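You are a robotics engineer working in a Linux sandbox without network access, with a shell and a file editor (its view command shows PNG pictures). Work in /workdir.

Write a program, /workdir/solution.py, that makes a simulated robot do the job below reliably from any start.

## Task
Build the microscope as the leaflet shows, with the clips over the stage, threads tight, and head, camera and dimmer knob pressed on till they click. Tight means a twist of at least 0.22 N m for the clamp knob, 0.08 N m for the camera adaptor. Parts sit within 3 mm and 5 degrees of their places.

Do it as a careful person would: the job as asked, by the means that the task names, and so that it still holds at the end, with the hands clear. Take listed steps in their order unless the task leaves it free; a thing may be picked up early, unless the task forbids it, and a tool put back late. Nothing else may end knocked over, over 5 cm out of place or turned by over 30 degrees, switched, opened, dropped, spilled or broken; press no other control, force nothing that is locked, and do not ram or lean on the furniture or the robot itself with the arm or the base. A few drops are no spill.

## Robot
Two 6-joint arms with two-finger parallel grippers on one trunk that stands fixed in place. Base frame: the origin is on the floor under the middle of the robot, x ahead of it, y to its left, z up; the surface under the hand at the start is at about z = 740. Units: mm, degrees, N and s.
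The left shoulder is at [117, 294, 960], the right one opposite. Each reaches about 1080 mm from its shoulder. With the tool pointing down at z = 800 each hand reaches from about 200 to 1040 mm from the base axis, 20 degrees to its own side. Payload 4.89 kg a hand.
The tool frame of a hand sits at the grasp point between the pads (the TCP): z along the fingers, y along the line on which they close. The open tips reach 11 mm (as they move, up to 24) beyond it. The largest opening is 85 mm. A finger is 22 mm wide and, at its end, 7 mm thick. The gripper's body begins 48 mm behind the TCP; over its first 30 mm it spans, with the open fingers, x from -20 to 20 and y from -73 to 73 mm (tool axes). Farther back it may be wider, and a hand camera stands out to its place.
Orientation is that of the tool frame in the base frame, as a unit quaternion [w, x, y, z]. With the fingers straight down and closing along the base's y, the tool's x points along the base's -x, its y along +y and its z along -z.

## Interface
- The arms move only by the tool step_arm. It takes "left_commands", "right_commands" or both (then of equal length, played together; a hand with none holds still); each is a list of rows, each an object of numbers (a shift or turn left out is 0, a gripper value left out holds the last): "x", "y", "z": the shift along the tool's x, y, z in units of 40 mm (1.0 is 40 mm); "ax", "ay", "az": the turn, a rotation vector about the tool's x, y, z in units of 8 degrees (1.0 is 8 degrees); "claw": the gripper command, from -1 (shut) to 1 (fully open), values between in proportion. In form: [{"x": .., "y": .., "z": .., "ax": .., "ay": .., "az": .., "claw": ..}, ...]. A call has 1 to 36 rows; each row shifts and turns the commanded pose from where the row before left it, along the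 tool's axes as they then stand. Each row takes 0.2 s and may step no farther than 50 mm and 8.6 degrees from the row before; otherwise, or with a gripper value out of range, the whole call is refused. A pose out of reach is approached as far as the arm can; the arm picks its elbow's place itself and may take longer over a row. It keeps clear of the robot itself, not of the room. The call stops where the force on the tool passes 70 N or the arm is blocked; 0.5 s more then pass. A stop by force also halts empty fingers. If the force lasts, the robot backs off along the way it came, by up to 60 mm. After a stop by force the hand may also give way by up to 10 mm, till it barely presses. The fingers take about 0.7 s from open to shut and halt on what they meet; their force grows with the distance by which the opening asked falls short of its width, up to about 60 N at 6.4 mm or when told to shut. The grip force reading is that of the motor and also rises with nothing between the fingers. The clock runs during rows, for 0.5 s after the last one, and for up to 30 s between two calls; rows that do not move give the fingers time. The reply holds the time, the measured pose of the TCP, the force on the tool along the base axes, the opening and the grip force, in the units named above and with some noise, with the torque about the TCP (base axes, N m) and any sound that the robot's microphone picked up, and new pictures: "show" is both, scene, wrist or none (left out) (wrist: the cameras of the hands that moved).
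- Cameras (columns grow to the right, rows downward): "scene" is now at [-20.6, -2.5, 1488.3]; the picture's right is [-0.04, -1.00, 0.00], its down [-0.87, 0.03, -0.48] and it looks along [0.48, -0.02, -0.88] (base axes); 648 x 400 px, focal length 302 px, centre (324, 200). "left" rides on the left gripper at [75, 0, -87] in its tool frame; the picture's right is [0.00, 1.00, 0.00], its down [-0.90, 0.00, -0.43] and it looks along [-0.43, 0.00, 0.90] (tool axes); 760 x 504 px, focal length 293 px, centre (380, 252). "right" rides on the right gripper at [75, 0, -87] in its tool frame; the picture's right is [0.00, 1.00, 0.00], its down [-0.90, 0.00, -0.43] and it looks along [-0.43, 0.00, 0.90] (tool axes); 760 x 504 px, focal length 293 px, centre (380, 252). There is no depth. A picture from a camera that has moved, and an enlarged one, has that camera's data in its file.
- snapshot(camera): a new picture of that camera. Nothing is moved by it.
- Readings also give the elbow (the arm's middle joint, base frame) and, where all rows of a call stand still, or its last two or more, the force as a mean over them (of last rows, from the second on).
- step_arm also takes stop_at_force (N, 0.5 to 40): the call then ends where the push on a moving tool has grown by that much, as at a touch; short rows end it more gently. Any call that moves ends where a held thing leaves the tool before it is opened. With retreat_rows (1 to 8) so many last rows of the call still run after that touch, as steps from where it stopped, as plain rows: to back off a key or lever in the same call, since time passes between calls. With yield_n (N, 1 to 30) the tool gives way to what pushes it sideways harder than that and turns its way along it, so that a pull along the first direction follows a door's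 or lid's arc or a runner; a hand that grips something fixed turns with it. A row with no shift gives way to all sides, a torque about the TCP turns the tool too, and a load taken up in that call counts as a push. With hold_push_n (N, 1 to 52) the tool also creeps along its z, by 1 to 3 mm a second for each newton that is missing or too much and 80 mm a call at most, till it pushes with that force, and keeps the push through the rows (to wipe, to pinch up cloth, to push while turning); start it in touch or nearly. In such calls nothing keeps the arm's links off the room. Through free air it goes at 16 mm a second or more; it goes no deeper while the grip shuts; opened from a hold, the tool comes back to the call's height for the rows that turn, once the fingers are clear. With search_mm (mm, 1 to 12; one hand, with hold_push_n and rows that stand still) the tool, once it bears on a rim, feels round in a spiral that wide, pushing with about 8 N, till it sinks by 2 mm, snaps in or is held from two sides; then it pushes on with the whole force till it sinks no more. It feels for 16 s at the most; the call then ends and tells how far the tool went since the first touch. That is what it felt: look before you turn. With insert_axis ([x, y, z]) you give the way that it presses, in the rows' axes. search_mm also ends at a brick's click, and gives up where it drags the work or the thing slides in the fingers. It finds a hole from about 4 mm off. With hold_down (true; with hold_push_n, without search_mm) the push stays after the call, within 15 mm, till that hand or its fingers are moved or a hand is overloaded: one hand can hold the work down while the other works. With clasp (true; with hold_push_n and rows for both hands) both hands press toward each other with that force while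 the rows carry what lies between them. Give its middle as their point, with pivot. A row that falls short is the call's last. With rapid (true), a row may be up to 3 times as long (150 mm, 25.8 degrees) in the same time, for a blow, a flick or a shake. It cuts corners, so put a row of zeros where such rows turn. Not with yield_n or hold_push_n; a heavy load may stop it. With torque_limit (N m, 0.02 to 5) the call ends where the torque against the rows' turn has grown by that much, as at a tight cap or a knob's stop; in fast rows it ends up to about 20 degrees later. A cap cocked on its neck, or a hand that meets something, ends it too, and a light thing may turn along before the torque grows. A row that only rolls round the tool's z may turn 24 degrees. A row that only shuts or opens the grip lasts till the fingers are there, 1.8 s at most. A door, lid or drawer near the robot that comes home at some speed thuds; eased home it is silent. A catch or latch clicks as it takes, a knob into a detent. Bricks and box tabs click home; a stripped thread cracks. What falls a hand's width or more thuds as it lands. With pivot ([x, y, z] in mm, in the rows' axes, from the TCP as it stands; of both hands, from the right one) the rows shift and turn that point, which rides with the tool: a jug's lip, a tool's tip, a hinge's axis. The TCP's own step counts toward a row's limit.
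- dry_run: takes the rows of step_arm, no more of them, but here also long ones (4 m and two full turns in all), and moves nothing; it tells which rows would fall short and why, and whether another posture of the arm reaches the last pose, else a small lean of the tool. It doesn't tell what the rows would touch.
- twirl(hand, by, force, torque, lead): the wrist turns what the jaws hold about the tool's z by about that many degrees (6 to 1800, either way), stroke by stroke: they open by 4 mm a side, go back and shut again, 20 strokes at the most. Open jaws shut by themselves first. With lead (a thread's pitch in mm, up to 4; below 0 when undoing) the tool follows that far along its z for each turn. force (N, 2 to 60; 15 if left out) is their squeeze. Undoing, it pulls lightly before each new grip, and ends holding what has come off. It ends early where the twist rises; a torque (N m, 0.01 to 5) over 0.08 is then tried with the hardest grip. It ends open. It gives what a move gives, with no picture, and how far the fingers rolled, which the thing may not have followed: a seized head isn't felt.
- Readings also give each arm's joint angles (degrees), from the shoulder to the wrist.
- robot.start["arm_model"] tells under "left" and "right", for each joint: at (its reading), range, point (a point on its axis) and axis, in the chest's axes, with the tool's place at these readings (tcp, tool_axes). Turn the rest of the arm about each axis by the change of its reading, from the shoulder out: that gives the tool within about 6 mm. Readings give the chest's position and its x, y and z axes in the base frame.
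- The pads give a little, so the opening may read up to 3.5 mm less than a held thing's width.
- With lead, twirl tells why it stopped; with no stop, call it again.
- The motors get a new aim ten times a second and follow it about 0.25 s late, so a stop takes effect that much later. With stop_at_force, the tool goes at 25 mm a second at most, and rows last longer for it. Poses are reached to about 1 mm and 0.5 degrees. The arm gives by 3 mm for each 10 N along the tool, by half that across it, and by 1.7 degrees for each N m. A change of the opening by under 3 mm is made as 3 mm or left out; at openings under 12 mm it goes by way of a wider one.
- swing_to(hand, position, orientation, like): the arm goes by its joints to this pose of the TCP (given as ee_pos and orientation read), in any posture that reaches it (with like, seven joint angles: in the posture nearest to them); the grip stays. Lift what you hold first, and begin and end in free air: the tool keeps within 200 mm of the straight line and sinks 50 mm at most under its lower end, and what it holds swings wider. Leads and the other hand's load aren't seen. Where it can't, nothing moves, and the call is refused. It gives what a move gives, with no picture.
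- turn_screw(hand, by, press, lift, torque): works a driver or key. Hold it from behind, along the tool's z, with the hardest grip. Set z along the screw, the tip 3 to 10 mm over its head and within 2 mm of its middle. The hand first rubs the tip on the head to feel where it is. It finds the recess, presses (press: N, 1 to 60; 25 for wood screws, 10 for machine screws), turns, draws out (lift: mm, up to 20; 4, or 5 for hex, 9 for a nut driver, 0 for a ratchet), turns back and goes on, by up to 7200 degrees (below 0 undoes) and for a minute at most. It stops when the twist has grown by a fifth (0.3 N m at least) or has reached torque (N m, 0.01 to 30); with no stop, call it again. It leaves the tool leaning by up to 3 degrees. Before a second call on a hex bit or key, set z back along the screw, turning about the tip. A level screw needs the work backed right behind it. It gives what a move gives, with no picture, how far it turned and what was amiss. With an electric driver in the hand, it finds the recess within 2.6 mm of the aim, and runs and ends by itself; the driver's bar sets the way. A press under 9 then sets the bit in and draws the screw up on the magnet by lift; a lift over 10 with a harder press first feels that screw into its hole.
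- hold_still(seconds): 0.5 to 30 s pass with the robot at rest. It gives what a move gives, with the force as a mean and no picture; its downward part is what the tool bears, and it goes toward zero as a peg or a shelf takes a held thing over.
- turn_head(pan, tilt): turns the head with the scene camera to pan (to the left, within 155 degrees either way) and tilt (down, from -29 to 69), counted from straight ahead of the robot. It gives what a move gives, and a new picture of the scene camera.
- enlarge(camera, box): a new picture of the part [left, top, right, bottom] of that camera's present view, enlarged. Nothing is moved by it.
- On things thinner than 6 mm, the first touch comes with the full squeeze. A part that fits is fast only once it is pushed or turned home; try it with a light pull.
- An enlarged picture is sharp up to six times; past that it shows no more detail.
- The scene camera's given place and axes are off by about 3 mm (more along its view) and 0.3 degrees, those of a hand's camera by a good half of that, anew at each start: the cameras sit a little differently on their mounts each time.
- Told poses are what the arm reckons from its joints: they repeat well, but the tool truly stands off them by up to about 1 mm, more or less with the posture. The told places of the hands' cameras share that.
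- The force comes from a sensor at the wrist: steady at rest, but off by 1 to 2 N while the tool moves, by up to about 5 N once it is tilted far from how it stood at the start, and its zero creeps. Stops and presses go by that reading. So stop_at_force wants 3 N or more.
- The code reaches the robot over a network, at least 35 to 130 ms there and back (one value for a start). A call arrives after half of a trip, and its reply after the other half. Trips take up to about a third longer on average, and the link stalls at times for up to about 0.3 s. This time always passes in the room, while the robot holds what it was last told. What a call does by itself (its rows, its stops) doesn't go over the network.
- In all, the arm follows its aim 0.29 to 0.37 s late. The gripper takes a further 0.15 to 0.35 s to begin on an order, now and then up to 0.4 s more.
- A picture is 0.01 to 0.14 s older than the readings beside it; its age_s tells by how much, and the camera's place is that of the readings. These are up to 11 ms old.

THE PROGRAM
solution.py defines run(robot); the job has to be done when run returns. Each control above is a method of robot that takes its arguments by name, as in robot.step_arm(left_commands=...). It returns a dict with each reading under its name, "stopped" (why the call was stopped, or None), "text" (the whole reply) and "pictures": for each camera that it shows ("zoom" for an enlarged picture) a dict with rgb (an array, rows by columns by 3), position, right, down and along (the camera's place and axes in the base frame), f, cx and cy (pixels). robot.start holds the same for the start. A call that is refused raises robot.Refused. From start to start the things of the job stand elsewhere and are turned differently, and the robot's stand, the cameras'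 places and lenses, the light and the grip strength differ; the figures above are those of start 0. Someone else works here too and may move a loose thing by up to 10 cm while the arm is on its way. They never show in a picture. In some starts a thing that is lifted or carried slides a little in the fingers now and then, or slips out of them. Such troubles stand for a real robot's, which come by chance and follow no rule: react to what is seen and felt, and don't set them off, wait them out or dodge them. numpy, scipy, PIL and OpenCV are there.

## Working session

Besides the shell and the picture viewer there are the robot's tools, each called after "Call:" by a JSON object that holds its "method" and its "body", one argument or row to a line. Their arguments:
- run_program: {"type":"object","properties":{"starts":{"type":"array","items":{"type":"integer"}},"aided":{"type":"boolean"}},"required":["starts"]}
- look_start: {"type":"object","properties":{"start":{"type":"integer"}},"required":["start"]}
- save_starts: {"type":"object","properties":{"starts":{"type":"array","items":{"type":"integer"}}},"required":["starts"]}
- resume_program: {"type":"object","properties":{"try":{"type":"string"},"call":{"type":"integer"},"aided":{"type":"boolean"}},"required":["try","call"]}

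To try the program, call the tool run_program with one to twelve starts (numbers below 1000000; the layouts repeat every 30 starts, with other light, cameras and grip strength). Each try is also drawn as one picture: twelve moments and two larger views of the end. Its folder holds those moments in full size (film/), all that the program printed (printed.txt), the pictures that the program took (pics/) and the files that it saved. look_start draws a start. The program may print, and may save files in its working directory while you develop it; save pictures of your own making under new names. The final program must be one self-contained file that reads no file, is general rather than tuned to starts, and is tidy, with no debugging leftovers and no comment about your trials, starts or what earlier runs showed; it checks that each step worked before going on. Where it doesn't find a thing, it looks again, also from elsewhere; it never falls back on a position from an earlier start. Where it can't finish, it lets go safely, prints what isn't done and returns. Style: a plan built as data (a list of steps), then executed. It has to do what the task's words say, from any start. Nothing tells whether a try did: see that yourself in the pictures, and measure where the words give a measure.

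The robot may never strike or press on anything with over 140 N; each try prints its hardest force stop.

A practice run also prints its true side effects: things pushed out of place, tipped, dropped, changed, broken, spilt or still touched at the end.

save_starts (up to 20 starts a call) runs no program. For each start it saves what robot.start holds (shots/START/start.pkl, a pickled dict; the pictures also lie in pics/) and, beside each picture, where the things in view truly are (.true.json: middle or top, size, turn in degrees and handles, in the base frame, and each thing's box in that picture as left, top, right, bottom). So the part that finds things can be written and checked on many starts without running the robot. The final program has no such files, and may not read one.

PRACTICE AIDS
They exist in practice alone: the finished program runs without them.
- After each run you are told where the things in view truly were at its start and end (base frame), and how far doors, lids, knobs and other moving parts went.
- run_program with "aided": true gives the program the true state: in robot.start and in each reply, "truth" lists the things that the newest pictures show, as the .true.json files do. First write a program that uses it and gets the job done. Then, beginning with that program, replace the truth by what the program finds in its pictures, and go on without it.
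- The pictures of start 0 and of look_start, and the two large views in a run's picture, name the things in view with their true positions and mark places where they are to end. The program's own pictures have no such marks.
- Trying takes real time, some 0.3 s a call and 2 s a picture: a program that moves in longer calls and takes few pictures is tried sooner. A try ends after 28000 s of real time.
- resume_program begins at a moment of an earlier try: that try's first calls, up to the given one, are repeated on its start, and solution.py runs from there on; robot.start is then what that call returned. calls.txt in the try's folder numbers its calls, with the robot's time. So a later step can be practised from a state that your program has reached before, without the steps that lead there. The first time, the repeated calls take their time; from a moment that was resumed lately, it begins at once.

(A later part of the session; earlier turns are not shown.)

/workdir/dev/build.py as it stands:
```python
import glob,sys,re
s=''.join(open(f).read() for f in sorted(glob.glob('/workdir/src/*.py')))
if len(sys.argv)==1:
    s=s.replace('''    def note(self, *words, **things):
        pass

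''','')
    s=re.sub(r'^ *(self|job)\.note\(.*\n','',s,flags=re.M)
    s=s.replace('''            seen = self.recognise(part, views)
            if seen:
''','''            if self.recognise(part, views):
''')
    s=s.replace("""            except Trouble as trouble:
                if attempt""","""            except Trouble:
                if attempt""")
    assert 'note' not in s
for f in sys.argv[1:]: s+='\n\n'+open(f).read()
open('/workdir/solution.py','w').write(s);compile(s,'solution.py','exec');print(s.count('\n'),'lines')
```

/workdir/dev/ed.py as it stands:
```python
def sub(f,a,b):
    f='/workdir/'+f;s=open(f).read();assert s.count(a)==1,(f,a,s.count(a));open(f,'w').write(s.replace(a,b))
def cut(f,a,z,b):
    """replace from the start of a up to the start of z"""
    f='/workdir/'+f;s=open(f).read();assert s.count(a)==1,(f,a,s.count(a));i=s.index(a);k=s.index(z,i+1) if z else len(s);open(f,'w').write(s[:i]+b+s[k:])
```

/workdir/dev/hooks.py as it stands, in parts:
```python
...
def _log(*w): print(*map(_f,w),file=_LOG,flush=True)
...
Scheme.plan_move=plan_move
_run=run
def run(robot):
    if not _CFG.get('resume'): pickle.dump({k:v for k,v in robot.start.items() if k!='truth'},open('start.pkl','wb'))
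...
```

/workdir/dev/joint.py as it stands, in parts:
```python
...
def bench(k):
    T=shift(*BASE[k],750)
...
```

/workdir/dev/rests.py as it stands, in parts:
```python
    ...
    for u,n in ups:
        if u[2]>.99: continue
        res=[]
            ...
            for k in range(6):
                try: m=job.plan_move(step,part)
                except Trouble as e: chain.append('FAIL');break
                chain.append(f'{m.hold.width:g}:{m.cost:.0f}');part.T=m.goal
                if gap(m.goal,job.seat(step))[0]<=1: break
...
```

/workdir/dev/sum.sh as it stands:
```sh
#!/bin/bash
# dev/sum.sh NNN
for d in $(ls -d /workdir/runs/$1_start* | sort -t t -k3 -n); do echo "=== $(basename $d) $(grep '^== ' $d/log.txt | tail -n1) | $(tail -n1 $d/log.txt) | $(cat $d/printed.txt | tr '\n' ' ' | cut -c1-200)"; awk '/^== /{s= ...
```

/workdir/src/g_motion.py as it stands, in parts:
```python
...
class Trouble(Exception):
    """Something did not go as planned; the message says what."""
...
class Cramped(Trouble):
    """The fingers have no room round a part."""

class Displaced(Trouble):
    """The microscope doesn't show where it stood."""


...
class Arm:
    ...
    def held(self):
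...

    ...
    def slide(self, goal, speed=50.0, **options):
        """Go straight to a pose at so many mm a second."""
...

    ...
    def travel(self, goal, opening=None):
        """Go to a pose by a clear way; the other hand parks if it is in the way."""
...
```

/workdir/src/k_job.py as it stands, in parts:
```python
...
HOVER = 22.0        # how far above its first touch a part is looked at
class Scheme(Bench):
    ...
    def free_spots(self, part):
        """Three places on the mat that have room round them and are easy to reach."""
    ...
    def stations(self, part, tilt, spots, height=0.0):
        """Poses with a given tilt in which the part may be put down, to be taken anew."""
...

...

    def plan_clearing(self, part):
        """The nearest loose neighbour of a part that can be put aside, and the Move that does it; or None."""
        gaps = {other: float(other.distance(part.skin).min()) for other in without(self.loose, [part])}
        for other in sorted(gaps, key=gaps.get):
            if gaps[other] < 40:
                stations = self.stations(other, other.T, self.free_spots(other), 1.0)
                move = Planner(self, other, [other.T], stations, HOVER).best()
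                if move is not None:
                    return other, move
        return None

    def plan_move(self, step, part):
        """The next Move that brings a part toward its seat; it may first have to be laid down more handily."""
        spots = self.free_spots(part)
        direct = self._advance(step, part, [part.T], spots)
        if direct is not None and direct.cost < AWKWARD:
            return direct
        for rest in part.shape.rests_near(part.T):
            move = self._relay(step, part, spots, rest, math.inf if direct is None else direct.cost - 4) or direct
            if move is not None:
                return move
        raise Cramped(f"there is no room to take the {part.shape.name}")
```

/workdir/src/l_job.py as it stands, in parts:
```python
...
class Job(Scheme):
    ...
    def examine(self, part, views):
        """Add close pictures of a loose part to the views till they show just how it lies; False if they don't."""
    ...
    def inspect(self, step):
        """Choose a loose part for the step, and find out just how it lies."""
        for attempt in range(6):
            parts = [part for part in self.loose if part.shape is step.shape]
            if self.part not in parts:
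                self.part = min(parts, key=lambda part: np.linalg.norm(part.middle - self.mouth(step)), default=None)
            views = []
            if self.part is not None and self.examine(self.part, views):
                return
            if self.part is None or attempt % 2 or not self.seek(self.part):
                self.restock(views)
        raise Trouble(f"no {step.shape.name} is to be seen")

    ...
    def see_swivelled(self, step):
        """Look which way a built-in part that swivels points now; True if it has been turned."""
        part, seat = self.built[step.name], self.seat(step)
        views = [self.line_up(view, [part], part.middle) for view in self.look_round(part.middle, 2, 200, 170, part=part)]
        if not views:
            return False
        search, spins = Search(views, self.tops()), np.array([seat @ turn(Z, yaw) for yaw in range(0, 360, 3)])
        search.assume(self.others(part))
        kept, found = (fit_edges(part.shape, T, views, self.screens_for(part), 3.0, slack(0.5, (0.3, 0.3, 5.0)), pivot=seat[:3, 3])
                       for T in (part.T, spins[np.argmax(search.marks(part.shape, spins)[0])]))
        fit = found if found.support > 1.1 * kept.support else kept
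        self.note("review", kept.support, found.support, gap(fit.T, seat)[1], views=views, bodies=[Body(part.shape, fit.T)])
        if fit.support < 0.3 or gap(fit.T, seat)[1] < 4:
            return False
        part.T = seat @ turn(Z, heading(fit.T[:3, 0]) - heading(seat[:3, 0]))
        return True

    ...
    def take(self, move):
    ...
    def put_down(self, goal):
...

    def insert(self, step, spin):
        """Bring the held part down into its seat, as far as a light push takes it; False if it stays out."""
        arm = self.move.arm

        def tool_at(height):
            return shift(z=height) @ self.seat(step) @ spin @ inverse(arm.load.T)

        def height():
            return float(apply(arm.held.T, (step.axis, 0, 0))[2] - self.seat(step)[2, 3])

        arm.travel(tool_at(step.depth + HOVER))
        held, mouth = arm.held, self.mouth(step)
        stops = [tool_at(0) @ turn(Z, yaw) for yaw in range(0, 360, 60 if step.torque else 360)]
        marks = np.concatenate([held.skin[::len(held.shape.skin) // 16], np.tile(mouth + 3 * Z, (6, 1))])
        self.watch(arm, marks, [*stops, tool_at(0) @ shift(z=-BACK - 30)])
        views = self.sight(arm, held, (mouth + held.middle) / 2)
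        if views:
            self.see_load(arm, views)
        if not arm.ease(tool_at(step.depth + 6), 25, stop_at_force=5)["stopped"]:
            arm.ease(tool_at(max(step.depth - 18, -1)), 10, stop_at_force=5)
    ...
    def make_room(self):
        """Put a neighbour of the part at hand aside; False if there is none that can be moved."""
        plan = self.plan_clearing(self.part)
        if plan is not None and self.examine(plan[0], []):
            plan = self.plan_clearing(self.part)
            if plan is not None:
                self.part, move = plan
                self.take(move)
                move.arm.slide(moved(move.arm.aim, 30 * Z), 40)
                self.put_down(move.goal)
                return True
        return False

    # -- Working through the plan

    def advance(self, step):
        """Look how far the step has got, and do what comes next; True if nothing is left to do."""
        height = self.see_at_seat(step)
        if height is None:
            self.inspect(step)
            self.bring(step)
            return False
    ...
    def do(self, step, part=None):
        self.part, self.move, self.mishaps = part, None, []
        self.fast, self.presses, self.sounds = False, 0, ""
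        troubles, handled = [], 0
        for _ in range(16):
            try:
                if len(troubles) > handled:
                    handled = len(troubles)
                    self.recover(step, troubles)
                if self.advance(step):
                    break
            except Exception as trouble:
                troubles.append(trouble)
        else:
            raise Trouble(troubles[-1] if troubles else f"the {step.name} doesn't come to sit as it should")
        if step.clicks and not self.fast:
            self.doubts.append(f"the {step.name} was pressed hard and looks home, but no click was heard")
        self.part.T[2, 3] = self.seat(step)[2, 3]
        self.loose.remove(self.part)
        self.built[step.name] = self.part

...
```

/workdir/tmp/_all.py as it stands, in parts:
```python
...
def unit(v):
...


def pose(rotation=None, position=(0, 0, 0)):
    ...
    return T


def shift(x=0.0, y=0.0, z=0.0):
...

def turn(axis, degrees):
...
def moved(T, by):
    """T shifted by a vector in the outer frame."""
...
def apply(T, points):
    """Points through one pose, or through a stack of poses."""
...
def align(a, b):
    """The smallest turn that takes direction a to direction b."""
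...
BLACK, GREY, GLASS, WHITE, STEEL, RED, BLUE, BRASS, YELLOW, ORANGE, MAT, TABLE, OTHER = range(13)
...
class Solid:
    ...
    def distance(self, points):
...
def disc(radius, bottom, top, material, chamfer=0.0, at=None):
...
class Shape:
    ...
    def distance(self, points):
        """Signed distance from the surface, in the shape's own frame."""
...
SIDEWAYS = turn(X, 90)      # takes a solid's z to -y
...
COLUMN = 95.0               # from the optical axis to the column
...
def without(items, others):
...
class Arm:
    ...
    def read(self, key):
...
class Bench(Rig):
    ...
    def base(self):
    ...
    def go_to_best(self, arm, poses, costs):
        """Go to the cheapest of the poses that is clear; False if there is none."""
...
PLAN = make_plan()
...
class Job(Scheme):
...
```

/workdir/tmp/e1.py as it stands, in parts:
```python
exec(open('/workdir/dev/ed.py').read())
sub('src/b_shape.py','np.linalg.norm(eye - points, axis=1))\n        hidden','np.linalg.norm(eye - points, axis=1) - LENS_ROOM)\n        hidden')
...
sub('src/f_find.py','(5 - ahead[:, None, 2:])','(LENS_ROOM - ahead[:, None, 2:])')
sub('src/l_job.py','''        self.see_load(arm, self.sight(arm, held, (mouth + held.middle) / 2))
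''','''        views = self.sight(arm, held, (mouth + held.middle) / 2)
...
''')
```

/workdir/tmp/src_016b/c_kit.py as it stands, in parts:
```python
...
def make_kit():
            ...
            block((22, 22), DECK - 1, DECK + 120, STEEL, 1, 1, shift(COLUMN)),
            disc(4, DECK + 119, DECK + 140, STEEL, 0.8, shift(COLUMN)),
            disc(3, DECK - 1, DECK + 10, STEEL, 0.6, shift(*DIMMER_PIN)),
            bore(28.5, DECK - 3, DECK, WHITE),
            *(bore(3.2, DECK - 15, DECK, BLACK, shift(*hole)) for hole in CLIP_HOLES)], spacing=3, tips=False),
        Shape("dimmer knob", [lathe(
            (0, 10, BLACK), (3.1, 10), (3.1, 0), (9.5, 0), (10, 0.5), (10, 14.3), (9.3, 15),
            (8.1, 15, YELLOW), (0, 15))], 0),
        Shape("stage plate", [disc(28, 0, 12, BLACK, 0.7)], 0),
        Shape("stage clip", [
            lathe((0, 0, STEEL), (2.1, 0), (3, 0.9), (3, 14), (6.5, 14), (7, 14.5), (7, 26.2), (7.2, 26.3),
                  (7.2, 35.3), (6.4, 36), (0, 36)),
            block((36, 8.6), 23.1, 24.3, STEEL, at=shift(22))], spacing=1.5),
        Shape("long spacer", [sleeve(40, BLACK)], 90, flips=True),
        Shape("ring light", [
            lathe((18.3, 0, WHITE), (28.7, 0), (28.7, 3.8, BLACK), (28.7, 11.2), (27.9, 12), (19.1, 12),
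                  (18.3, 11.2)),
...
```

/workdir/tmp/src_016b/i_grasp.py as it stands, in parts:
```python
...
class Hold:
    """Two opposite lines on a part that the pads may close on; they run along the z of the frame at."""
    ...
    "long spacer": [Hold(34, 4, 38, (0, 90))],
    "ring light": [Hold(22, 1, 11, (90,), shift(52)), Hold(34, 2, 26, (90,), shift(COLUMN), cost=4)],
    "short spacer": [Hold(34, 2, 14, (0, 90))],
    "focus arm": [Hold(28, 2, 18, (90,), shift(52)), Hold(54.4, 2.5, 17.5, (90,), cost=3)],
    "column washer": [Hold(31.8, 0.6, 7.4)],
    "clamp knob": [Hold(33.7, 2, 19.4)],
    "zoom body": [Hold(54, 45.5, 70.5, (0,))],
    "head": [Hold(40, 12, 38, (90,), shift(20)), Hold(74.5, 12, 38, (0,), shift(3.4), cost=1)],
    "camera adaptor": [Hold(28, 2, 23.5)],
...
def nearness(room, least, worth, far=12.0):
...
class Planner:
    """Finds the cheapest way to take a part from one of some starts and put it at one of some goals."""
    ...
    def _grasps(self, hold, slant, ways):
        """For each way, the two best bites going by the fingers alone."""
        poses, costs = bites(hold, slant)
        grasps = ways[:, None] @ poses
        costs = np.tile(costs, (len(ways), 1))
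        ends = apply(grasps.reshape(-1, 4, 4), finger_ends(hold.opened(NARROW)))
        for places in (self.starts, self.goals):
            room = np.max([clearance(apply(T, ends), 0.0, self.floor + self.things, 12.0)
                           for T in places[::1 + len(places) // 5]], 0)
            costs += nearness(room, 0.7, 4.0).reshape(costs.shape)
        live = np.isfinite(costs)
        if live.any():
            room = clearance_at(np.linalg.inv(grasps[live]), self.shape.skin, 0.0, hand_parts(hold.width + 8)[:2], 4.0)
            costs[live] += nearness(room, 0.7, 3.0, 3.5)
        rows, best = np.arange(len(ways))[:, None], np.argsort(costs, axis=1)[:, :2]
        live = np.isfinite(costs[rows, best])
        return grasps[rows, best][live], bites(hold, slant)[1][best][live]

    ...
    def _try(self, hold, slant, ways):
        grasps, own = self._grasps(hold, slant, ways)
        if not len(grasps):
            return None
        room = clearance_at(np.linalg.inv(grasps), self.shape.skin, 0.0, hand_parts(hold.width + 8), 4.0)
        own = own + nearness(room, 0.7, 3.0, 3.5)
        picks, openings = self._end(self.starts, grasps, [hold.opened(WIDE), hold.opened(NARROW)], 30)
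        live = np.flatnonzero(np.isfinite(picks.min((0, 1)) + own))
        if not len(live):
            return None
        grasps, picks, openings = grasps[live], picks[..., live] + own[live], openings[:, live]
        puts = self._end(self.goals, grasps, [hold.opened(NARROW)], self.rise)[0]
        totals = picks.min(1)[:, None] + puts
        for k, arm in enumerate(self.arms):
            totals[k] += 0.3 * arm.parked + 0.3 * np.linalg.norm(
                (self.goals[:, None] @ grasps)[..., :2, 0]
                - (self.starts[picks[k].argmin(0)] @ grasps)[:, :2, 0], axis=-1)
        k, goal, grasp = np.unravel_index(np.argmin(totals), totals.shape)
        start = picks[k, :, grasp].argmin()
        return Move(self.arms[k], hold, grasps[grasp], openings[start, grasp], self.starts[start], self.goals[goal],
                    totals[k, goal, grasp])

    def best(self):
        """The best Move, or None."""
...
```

```bash
cd /workdir; pkill -f rests.py; for d in runs/01[2-7]_start*; do awk -v d=$(basename $d) '/ move /{m=$0} /slipped out/{print d, $0; f=1} f&&/inspect True/{print "      " substr($0,1,110); f=0}' $d/log.txt; done; python - <<'E'
import glob,re
for d in sorted(glob.glob('/workdir/runs/01[2-7]_start*')):
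    try: t=open(d+'/texts.txt').read()
    except: continue
    bl=re.split(r'\n(?=#\d+ )',t)
    for i,b in enumerate(bl):
        m=re.search(r'\((left|right) hand\): the held thing left',b)
        if m:
            s=m.group(1);g=lambda b:re.search(s+r'_ee_pos: (.*)',b).group(1)
            print(d[-11:],b.split()[0],s,g(bl[i-1]),'->',g(b),re.search(r'row \d+',b).group(0),re.findall('heard: .*',b))
E
```

```text
012_start3  226s TROUBLE the column washer slipped out of the left hand
       233s inspect True [505.7  99.1 754.2] 0.20 ERR [-0.3  1.1  0.2] tilt 0 0 [19]
015_start6  1581s TROUBLE the eye cup slipped out of the left hand
       1600s inspect True [ 446.9 -144.   758.9] 0.30 ERR [-0.1  2.  -0.1] tilt 0 0 [86]
015_start6  1693s TROUBLE the eye cup slipped out of the left hand
       1746s inspect True [ 474.2 -352.   766.9] 1.00 ERR [ 0.2  1.9 -0. ] tilt 1 0 [95]
015_start7  858s TROUBLE the stage plate slipped out of the left hand
       940s inspect True [540.1 131.2 756.3] 0.30 ERR [-0.9 -0.8  0.3] tilt 0 0 [35]
016_start12  1841s TROUBLE the eye cup slipped out of the left hand
016_start7  306s TROUBLE the stage plate slipped out of the left hand
       317s inspect True [437.2 202.8 754.8] 89.00 ERR [-0.2  0.9  0.2] tilt 89 90 [9]
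016_start7  794s TROUBLE the focus arm slipped out of the left hand
       802s inspect True [550.6 265.  767.8] 0.50 ERR [ 0.4 -0.7 -0.2] tilt 1 0 yaw -0.30 [41]
016_start7  1143s TROUBLE the zoom body slipped out of the right hand
       1151s inspect True [ 440.  -169.9  786.6] 0.30 ERR [-1.1  1.1 -0.3] tilt 0 0 yaw 0.20 [55]
016_start7  1311s TROUBLE the camera adaptor slipped out of the right hand
       1357s inspect True [ 753.  -259.8  763.8] 91.20 [70]
016_start7  1843s TROUBLE the eye cup slipped out of the right hand
       1851s inspect True [ 357.8 -210.1  758.6] 0.10 ERR [-1.2 -0.1 -0.4] tilt 0 0 [101]
016_start9  693s TROUBLE the focus arm slipped out of the left hand
       702s inspect True [537.7 179.7 768.1] 0.20 ERR [ 0.4 -0.9  0. ] tilt 0 0 yaw 0.10 [37]
016_start9  717s TROUBLE the focus arm slipped out of the left hand
       726s inspect True [537.8 145.1 768.3] 0.00 ERR [-0.2 -2.2  0.3] tilt 0 0 yaw 0.30 [39]
016_start9  1224s TROUBLE the camera adaptor slipped out of the right hand
       1233s inspect True [ 764.2 -325.2  763.6] 90.50 [64]
016_start9  1247s TROUBLE the camera adaptor slipped out of the right hand
       1256s inspect True [ 763.8 -321.8  763.5] 90.30 [66]
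017_start14  1564s TROUBLE the eye cup slipped out of the left hand
       1584s inspect True [ 360.8 -214.8  756.4] 30.60 ERR [-2.5  0.2  0.5] tilt 31 31 [92]
017_start7  1311s TROUBLE the camera slipped out of the right hand
/012_start0 #416 right [380.0, -4.5, 1011.2] -> [379.8, -4.5, 1004.2] row 5 []
012_start19 #430 right [475.8, -90.4, 779.2] -> [474.7, -90.4, 778.9] row 3 []
/012_start3 #110 left [505.5, 98.3, 773.7] -> [505.3, 98.3, 803.1] row 4 []
/012_start3 #205 right [560.3, -77.6, 980.5] -> [542.2, -72.8, 980.0] row 5 []
/012_start3 #441 right [487.9, -214.8, 778.6] -> [487.8, -214.9, 779.3] row 3 []
/013_start0 #714 right [534.5, -271.6, 778.9] -> [534.3, -271.6, 779.3] row 3 []
013_start13 #669 right [575.2, -233.6, 779.2] -> [575.3, -233.8, 778.7] row 3 []
013_start13 #670 right [575.3, -233.8, 778.7] -> [575.3, -233.8, 778.8] row 3 []
013_start19 #630 right [475.3, -91.1, 779.4] -> [475.2, -91.1, 779.4] row 3 []
013_start19 #631 right [475.2, -91.1, 779.4] -> [475.2, -91.0, 779.5] row 3 []
013_start19 #642 right [475.2, -90.9, 779.8] -> [475.2, -91.1, 780.0] row 3 []
013_start19 #675 left [257.2, -216.0, 774.9] -> [257.0, -216.0, 775.4] row 3 []
/015_start1 #690 right [362.0, -133.2, 778.4] -> [361.9, -133.2, 778.9] row 3 []
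/015_start4 #644 right [584.7, -139.3, 778.7] -> [584.7, -139.2, 779.1] row 3 []
/015_start6 #638 left [349.2, -217.4, 804.2] -> [432.0, -149.8, 966.7] row 10 []
/015_start6 #651 right [442.5, -144.0, 778.0] -> [442.4, -144.0, 778.3] row 3 []
/015_start6 #693 left [352.0, -383.9, 803.8] -> [517.1, -313.2, 992.1] row 10 ['heard: thud']
/015_start7 #329 left [377.7, 108.9, 803.1] -> [549.5, -24.1, 849.2] row 16 ['heard: thud']
016_start11 #654 left [324.5, -265.0, 778.3] -> [324.5, -265.0, 778.7] row 3 []
016_start12 #770 left [385.0, -56.2, 1016.2] -> [385.1, -56.5, 1006.8] row 6 []
/016_start7 #145 left [379.4, 109.8, 802.7] -> [486.6, -13.7, 819.1] row 8 []
/016_start7 #360 left [541.1, 268.0, 775.6] -> [541.7, 267.8, 806.0] row 4 []
/016_start7 #542 right [776.9, -279.3, 810.2] -> [706.1, -175.1, 1001.9] row 10 ['heard: thud']
/016_start7 #768 right [356.9, -206.0, 778.7] -> [356.6, -205.9, 778.7] row 3 []
/016_start7 #769 right [356.6, -205.9, 778.7] -> [356.5, -205.8, 808.0] row 4 []
/016_start7 #780 right [361.4, -213.1, 778.3] -> [361.3, -213.5, 777.8] row 3 []
/016_start7 #808 right [361.2, -276.2, 778.8] -> [361.1, -276.2, 778.6] row 3 []
/016_start8 #696 left [242.5, -183.0, 778.0] -> [242.7, -183.2, 778.5] row 3 []
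/016_start8 #697 left [242.7, -183.2, 778.5] -> [242.9, -183.8, 779.1] row 3 []
/016_start9 #314 left [522.7, 228.2, 806.9] -> [535.3, 155.8, 970.3] row 13 ['heard: thud']
/016_start9 #327 left [531.9, 186.3, 807.0] -> [535.6, 121.9, 968.3] row 12 ['heard: thud']
/016_start9 #492 right [768.8, -340.5, 806.7] -> [769.3, -340.5, 964.6] row 6 ['heard: thud']
/016_start9 #504 right [765.3, -335.8, 777.4] -> [765.0, -335.7, 807.0] row 4 []
/016_start9 #702 right [477.5, -279.1, 777.9] -> [477.5, -279.1, 778.3] row 3 []
017_start14 #662 left [355.0, -215.7, 776.6] -> [354.8, -215.7, 776.2] row 3 []
017_start14 #663 left [354.8, -215.7, 776.2] -> [354.5, -215.6, 802.8] row 4 []
017_start14 #706 right [556.2, -287.1, 778.6] -> [556.3, -287.0, 777.8] row 3 []
017_start16 #715 left [228.2, -265.1, 778.6] -> [228.3, -265.1, 779.0] row 3 []
/017_start7 #498 right [322.0, -60.8, 819.5] -> [321.6, -60.4, 1020.3] row 7 ['heard: thud, thud']
```

```bash
cd /workdir; for k in 14 15; do grep -A22 TWIST runs/017_start$k/log.txt | grep -v "track\|line up" | cut -c1-220; done; grep -h review runs/017*/log.txt | cut -c1-100; awk '/^== 2 /{f=1} /^== 3 /{exit} f' runs/017_start15/log.txt | grep -v "track\|line up" | cut -c1-260
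```

```text
TWIST
 491s move left w 14.40 open 28.40 cost 4.91 slants [0. 0.] tip [ 0.   0.  25.3] cam 119 to [570.  74. 758.] 0
 503s hover 0.41 [-0.04 -0.16 -0.01] 0.57 ERR [-0.8 -1.2 -0.4] tilt 0 0 yaw -0.60 [26]
 508s grip 14.10 14.40 39.7 [-0.3 -0.3 -0.2]
 520s review 0.22 0.31 26.58 [27]
== redo left stage clip
 520s check [0.39, 0.37, 0.15, 0.15] 271 [ 0.35 -0.12  0.34] [-0.03  0.31 -2.22] lean 0.40 1.23 ERR [-0.7 -0.2 -0.1] tilt 0 0 yaw -1.20 [28]
 520s colours 0.30 0.34
 520s move left w 14.40 open 28.40 cost 5.04 slants [0. 0.] tip [ 0.   0.  25.3] cam 93 to [569.  74. 758.] 0
 526s hover 0.32 [ 0.6  -0.07  0.02] 0.31 ERR [-0.5 -0.2 -0.1] tilt 0 0 yaw -1.10 [29]
 532s grip 14.10 14.40 56.9 [ 0.2  0.  -0.2]
 539s check [0.41, 0.37, 0.16, 0.14] 208 [ 0.53 -0.07 -0.06] [ 0.16  0.44 -0.3 ] lean 0.42 0.38 ERR [-0.9 -1.6 -0.5] tilt 0 0 yaw -1.00 [30]
 539s colours 0.17 -0.06
 554s review 0.30 0.30 0.49 [31]
== 5 ring light call 264 t 554 real 811
TWIST
 1290s move right w 14.40 open 28.40 cost 10.41 slants [45. 45.] tip [ 7.2 -1.9 30.8] cam -93 to [521. -24. 757.] 0
 1304s hover 0.27 [0.27 0.29 0.5 ] 0.12 ERR [ 1.1  1.7 -0.3] tilt 0 0 yaw 0.40 [63]
 1310s grip 14.10 14.40 34.1 [-2.9 -0.3 -0.1]
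 1334s review 0.32 0.33 0.06 [64]
 1349s review 0.25 0.35 16.39 [65]
== redo right stage clip
 1349s check [0.34, 0.33, 0.18, 0.18] 263 [0.01 0.17 0.13] [-0.58 -0.02 -0.55] lean 0.35 0.58 ERR [ 2.8  2.3 -0.7] tilt 1 0 yaw 0.10 [66]
 1349s colours 0.02 0.13
 1349s move right w 14.40 open 28.40 cost 10.42 slants [45. 45.] tip [ 7.5  0.  30.8] cam -63 to [522. -24. 757.] 0
 1356s hover 0.17 [ 0.19 -0.02  0.53] 0.34 ERR [ 2.9  2.  -0.2] tilt 0 0 yaw 0.20 [67]
 1361s grip 14.10 14.40 36.3 [-4.7 -1.9 -0.6]
 1368s check [0.2, 0.1, 0.16, 0.14] 207 [0.04 0.04 0.42] [ 0.06  0.01 -0.24] lean 0.21 0.98 ERR [ 1.1  2.3 -0.4] tilt 0 0 yaw -1.80 [68]
 520s review 0.22 0.31 26.58 [27]
 554s review 0.30 0.30 0.49 [31]
 1334s review 0.32 0.33 0.06 [64]
 1349s review 0.25 0.35 16.39 [65]
== 2 left stage clip call 124 t 249 real 361
 262s inspect True [389.  169.2 755.1] 91.40 ERR [-1.   0.9  0.1] tilt 91 90 [10]
 262s move right w 14.40 open 28.40 cost 9.08 slants [1. 1.] tip [ 0.3 -3.  36.3] cam -87 to [ 789. -211.  756.] 90
 283s hover 0.29 [1.75 0.62 0.32] 0.93 ERR [0.8 1.6 0.8] tilt 91 90 [11]
 286s TROUBLE the fingers met something on their way to the stage clip
 303s inspect True [389.3 169.4 754.8] 89.40 ERR [-2.  1.  0.] tilt 89 90 [12]
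 303s move right w 14.40 open 28.40 cost 8.88 slants [1. 1.] tip [ 0.2 -3.  36.3] cam 94 to [ 789. -211.  756.] 89
 328s hover 0.31 [ 1.4   0.34 -0.42] 0.14 ERR [-0.6  1.3 -0.4] tilt 89 90 [13]
 331s TROUBLE the fingers met something on their way to the stage clip
 stock 18 of 18 t 394 [('eye cup', 466, -298, 754, 26), ('eye cup', 322, -291, 754, 22), ('camera adaptor', 711, -162, 763, 90), ('stage clip', 474, 253, 754, 78), ('stage clip', 390, 169, 754, 92)] ['scrap tray', 'tube rack', 'eyepiece rack', 'clip rack', 'he
 432s inspect True [389.7 169.3 754.9] 89.60 ERR [-1.9  1.   0.1] tilt 90 90 [14]
 432s move right w 14 open 28.00 cost 11.74 slants [0. 1.] tip [ 0.2 -3.  10.5] cam -85 to [ 789. -212.  756.] 89
 452s hover 0.29 [1.8  0.31 0.54] 0.41 ERR [-0.1  1.4  0.8] tilt 89 90 [15]
 457s grip 14.10 14 35.5 [-0.6  0.2  0.8]
 477s inspect True [ 809.3 -228.4  757. ] 89.90 ERR [ 1.6 -1.5  1.3] tilt 90 90 [16]
 477s move right w 14.40 open 28.40 cost 16.84 slants [60. 30.] tip [-0.1  4.5 25. ] cam 95 to [521.  76. 757.] 0
 486s hover 0.31 [ 0.22  0.09 -0.19] 0.07 ERR [ 1.8 -1.4  1.1] tilt 90 90 [17]
 491s grip 14.10 14.40 50.7 [0.7 0.6 1.1]
 508s load [0.39, 0.43, 0.44, 0.43, 0.43, 0.28, 0.44, 0.44, 0.22, 0.23, 0.13, 0.11] 451 [1.04 0.27 0.31] [0.77 0.13 2.12] ERR [ 1.4 -0.2  0. ] tilt 0 1 yaw 0.60 PRIOR [ 0.5 -1.  -0.2] [18]
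 514s touch 0.93 14 [-1.1 -0.8  2.9]
 516s down 0.90 [-0.5 -1.4  1.4]
 519s check [0.38, 0.39, 0.16, 0.16] 565 [-0.27  0.18  0.36] [-0.27  0.09 -0.44] lean 0.39 0.46 ERR [ 1.2 -0.7 -0.5] tilt 0 0 yaw 0.10 [19]
 519s colours 0.19 0.36
 519s move left w 14.40 open 28.40 cost 5.66 slants [0. 0.] tip [ 0.   0.  25.3] cam 154 to [522.  75. 757.] 0
 548s hover 0.35 [-1.71  0.7   0.14] 0.57 ERR [-0.6 -0.3 -0.3] tilt 1 0 yaw 0.10 [20]
 553s grip 14.10 14.40 34.7 [-0.4 -0.3 -0.2]
 563s check [0.35, 0.3, 0.2, 0.11] 242 [ 0.34  0.09 -0.07] [ 0.08  0.34 -0.29] lean 0.37 0.82 ERR [-0.5  0.7 -0.9] tilt 0 0 yaw -1.20 [21]
 563s colours 0.09 -0.07
```

```bash
cd /workdir; export OMP_NUM_THREADS=1; cat > /tmp/e.py <<'E'
exec(open('/workdir/dev/ed.py').read())
f='src/i_grasp.py'
sub(f,'''    "ring light": [Hold(22, 1, 11, (90,), shift(52)), Hold(34, 2, 26, (90,), shift(COLUMN), cost=4)],
''','''    "ring light": [Hold(22, 1, 11, (90,), shift(52)), Hold(34, 2, 26, (90,), shift(COLUMN), cost=4),
                   Hold(34, 13, 26, (0,), shift(COLUMN), cost=6), Hold(10.4, 1, 11, (0,), shift(-23.5), cost=7)],
''')
sub(f,'''Hold(54.4, 2.5, 17.5, (90,), cost=3)],
''','''Hold(54.4, 2.5, 17.5, (90,), cost=3),
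                  Hold(34, 21, 34, (0,), shift(COLUMN), cost=6), Hold(6.9, 2.5, 18, (0,), shift(-23.75), cost=8)],
''')
sub(f,'''[Hold(31.8, 0.6, 7.4)],''','''[Hold(31.8, 0.6, 7.4), Hold(8, -15, 15, (90,), shift(z=4) @ SIDEWAYS, cost=15)],''')
sub(f,'''[Hold(54, 45.5, 70.5, (0,))],''','''[Hold(54, 45.5, 70.5, (0,)), Hold(40, 14, 41, (0, 90), cost=5),
                  Hold(65, 48, 68, (90,), shift(0, -5.5), cost=8)],''')
sub(f,'''shift(3.4), cost=1)],''','''shift(3.4), cost=1),
             *(Hold(30, 20, 48, (90,), shift(-16, 0, 25) @ turn(X, side), cost=6) for side in (90, -90))],''')
sub(f,'''own = own + nearness(room, 0.7, 3.0, 3.5)''','''own = own + nearness(room, 0.7, 5.0, 3.5)''')
sub(f,'''costs[live] += nearness(room, 0.7, 3.0, 3.5)''','''costs[live] += nearness(room, 0.7, 5.0, 3.5)''')
f='src/k_job.py'
cut(f,'''    def plan_clearing''','''    def plan_move''','''    def plan_aside(self, part):
        """A Move that puts a part down elsewhere, tilted as it is; or None."""
        spots = [spot for spot in self.free_spots(part) if np.linalg.norm((spot - part.middle)[:2]) > 45]
        return Planner(self, part, [part.T], self.stations(part, part.T, spots, 1.0), HOVER).best()

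''')
sub(f,'''        raise Cramped(f"there is no room to take the {part.shape.name}")''','''        move = self.plan_aside(part)
        if move is None:
            raise Cramped(f"there is no room to take the {part.shape.name}")
        return move''')
sub('src/g_motion.py','''class Displaced(Trouble):''','''class Missing(Trouble):
    """A part doesn't show anywhere on the bench."""


class Displaced(Trouble):''')
f='src/l_job.py'
sub(f,'''raise Trouble(f"no {step.shape.name} is to be seen")''','''raise Missing(f"no {step.shape.name} is to be seen")''')
cut(f,'''        plan = self.plan_clearing(self.part)
        if plan is not None and''','''    # -- Working through''','''        gaps = {other: other.distance(self.part.skin).min() for other in without(self.loose, [self.part])}
        for other in sorted(gaps, key=gaps.get):
            move = gaps[other] < 40 and self.examine(other, []) and self.plan_aside(other)
            if move:
                self.part = other
                self.take(move)
                move.arm.slide(moved(move.arm.aim, 30 * Z), 40)
                self.put_down(move.goal)
                return True
        return False

''')
sub(f,'''            except Exception as trouble:
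                troubles.append(trouble)
''','''            except Exception as trouble:
                if isinstance(trouble, Missing) and any(isinstance(earlier, Missing) for earlier in troubles):
                    raise
                troubles.append(trouble)
''')
sub(f,'''if fit.support < 0.3 or gap''','''if fit.support < 0.24 or gap''')
sub(f,'''    def insert(self, step, spin):''','''    def carry(self, goal):
        """Bring the load to a pose. It is kept low, and rises only beside the microscope, far from the table's edges."""
        arm = self.move.arm
        start, load = arm.aim, arm.held.middle
        spots = apply(self.base.T, [(x, side * y, 0) for x in (10, 50, 90) for side in (1, -1) for y in (120, 150, 190)])
        if goal[2, 3] > start[2, 3] + 70 and np.linalg.norm((spots - load)[:, :2], axis=1).min() > 40:
            stops = np.array([moved(start, (*(spot - load)[:2], rise)) for spot in spots for rise in (0, 25, 50)])
            way, rest = (np.linalg.norm((stops - T)[:, :2, 3], axis=1) for T in (start, goal))
            self.go_to_best(arm, stops[way < way.min() + 120], (way + rest + 2 * stops[:, 2, 3])[way < way.min() + 120])
        arm.travel(goal)

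    def insert(self, step, spin):''')
sub(f,'''        arm.travel(tool_at(step.depth + HOVER))
''','''        self.carry(tool_at(step.depth + HOVER))
''')
E
python /tmp/e.py; (N=2 timeout 570 python dev/rests.py 10,11,8 > tmp/r1.txt 2>&1 &) ; sed -i 's/if u\[2\]>.99: continue/if u[2]>.99 or n<int(os.environ.get("M",0)): continue/' dev/rests.py; M=3 timeout 570 python dev/rests.py 5,7 > tmp/r2.txt 2>&1; cat tmp/r1.txt tmp/r2.txt
```

```text
column washer [1. 0. 0.] 2% ['31.8:21>31.8:9', '31.8:14']
ring light [ 0.15 -0.   -0.99] 37% ['22:5>10.4:30>34:18', '10.4:25>34:18']
ring light [-0.11 -0.99  0.01] 17% ['34:18', '10.4:21']
ring light [-0.11  0.99  0.  ] 8% ['34:18', '34:18']
focus arm [ 0.15 -0.   -0.99] 39% ['6.9:18>34:16', '6.9:20>34:16']
focus arm [ 0.01 -1.    0.03] 14% ['6.9:18', '34:17']
focus arm [0.01 1.   0.  ] 7% ['6.9:18', '6.9:18']
focus arm [-0.04 -0.39  0.92] 3% ['28:6', '28:6']
```

```bash
cd /workdir; export OMP_NUM_THREADS=1; sleep 100; cat tmp/r1.txt; pkill -f rests.py; sed -i "s/chain.append(f'{m.hold.width:g}:{m.cost:.0f}')/chain.append(f'{m.hold.width:g}:{m.cost:.0f}({time.time()-t0:.0f}s)')/; s/^                try: m=job.plan_move/                t0=time.time()\n                try: m=job.plan_move/" dev/rests.py; (M=3 timeout 450 python dev/rests.py 11 > tmp/r1.txt 2>&1 &) ; M=3 timeout 450 python dev/rests.py 10 > tmp/r2.txt 2>&1; cat tmp/r1.txt tmp/r2.txt
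```

```text
column washer [1. 0. 0.] 2% ['31.8:21>31.8:9', '31.8:14']
zoom body [ 0. -0. -1.] 16% ['54:3>40:15>54:8', '54:11>54:8']
zoom body [-0.13  0.9   0.42] 11% ['54:7', '54:7']
zoom body [-0.   -0.98  0.21] 20% ['54:12>54:3', '54:8']
zoom body [ 0.98 -0.    0.21] 30% ['40:9>65:16', '65:16']
zoom body [-0.98 -0.    0.21] 17% ['65:20>54:3', '65:16']
zoom body [-0.52  0.81  0.26] 2% ['54:12>54:3', '54:12>54:3']
zoom body [0.52 0.81 0.26] 1% ['54:12>54:3', '54:13>54:3']
zoom body [0.13 0.9  0.42] 2% ['54:7', '54:11>54:3']
head [ 0.17  0.   -0.99] 36% ['40:8>40:12>40:4', '40:10>40:12>40:3']
head [1. 0. 0.] 12% ['40:12>40:4', '40:13>40:3']
head [-1.  0.  0.] 1% ['40:13>40:3', '30:12>74.5:16>40:4']
head [-0.64 -0.77 -0.  ] 5% ['30:10>74.5:16>40:3', '30:10>74.5:16>40:4']
head [ 0.71 -0.   -0.71] 1% ['40:6>40:12>40:3', '40:5>40:12>40:4']
head [0.6 0.  0.8] 2% ['40:9>40:3', '40:7']
head [-0.64  0.77  0.  ] 1% ['74.5:16>40:3', '30:17>74.5:16>40:3']
head [ 0.88 -0.    0.48] 1% ['40:10>40:3', '40:10>40:3']
head [ 0.17  0.   -0.99] 36% ['40:10(1s)>40:12(0s)>40:3(0s)', '40:11(2s)>40:12(0s)>40:3(0s)']
head [1. 0. 0.] 12% ['40:13(0s)>40:3(0s)', '40:13(1s)>40:3(0s)']
head [-0.64 -0.77 -0.  ] 5% ['30:10(3s)>74.5:16(1s)>40:3(0s)', '30:10(3s)>74.5:16(1s)>40:3(0s)']
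zoom body [ 0. -0. -1.] 16% ['54:3(17s)>40:15(2s)>54:8(0s)', '54:11(2s)>54:8(0s)']
zoom body [-0.13  0.9   0.42] 11% ['54:7(0s)', '54:7(0s)']
zoom body [-0.   -0.98  0.21] 20% ['54:12(1s)>54:3(0s)', '54:8(0s)']
zoom body [ 0.98 -0.    0.21] 30% ['40:9(4s)>65:16(1s)', '65:16(1s)']
zoom body [-0.98 -0.    0.21] 17% ['65:20(1s)>54:3(0s)', '65:16(1s)']
```

```bash
cd /workdir; export OMP_NUM_THREADS=1; cat > /tmp/e.py <<'E'
exec(open('/workdir/dev/ed.py').read())
sub('src/c_kit.py','''[disc(28, 0, 12, BLACK, 0.7)], 0),''','''[disc(28, 0, 12, BLACK, 0.7)], 0, flips=True),''')
sub('dev/hooks.py','''_run=run
''','''_bring=Job.bring;_L={i:u for i,u in _CFG.get('lay',{}).get(str(_K),[])}
def bring(self,step,height=None):
    u=_L.pop(PLAN.index(step),None)
    if u is None: return _bring(self,step,height)
    part=self.part;m=Planner(self,part,[part.T],self.stations(part,align(unit(u),Z),self.free_spots(part),2.),HOVER).best();_log('LAY',u,m and m.cost)
    if m is None: return
    self.take(m);m.arm.slide(moved(m.arm.aim,30*Z),40);self.put_down(m.goal)
Job.bring=bring
_run=run
''')
E
python /tmp/e.py; echo '{"bail":3600,"troubles":16,"lay":{"44":[[5,[-0.11,-0.99,0]],[10,[0.98,0,0.21]],[13,[1,0,0]]],"33":[[7,[0,-1,0.03]],[11,[1,0,0]],[9,[1,0,0]]]}}' > tmp/cfg.json; sed -i 's/JOLT|/JOLT|LAY|prepare|/' dev/sum.sh; python dev/build.py dev/hooks.py
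```

```text
2952 lines
```

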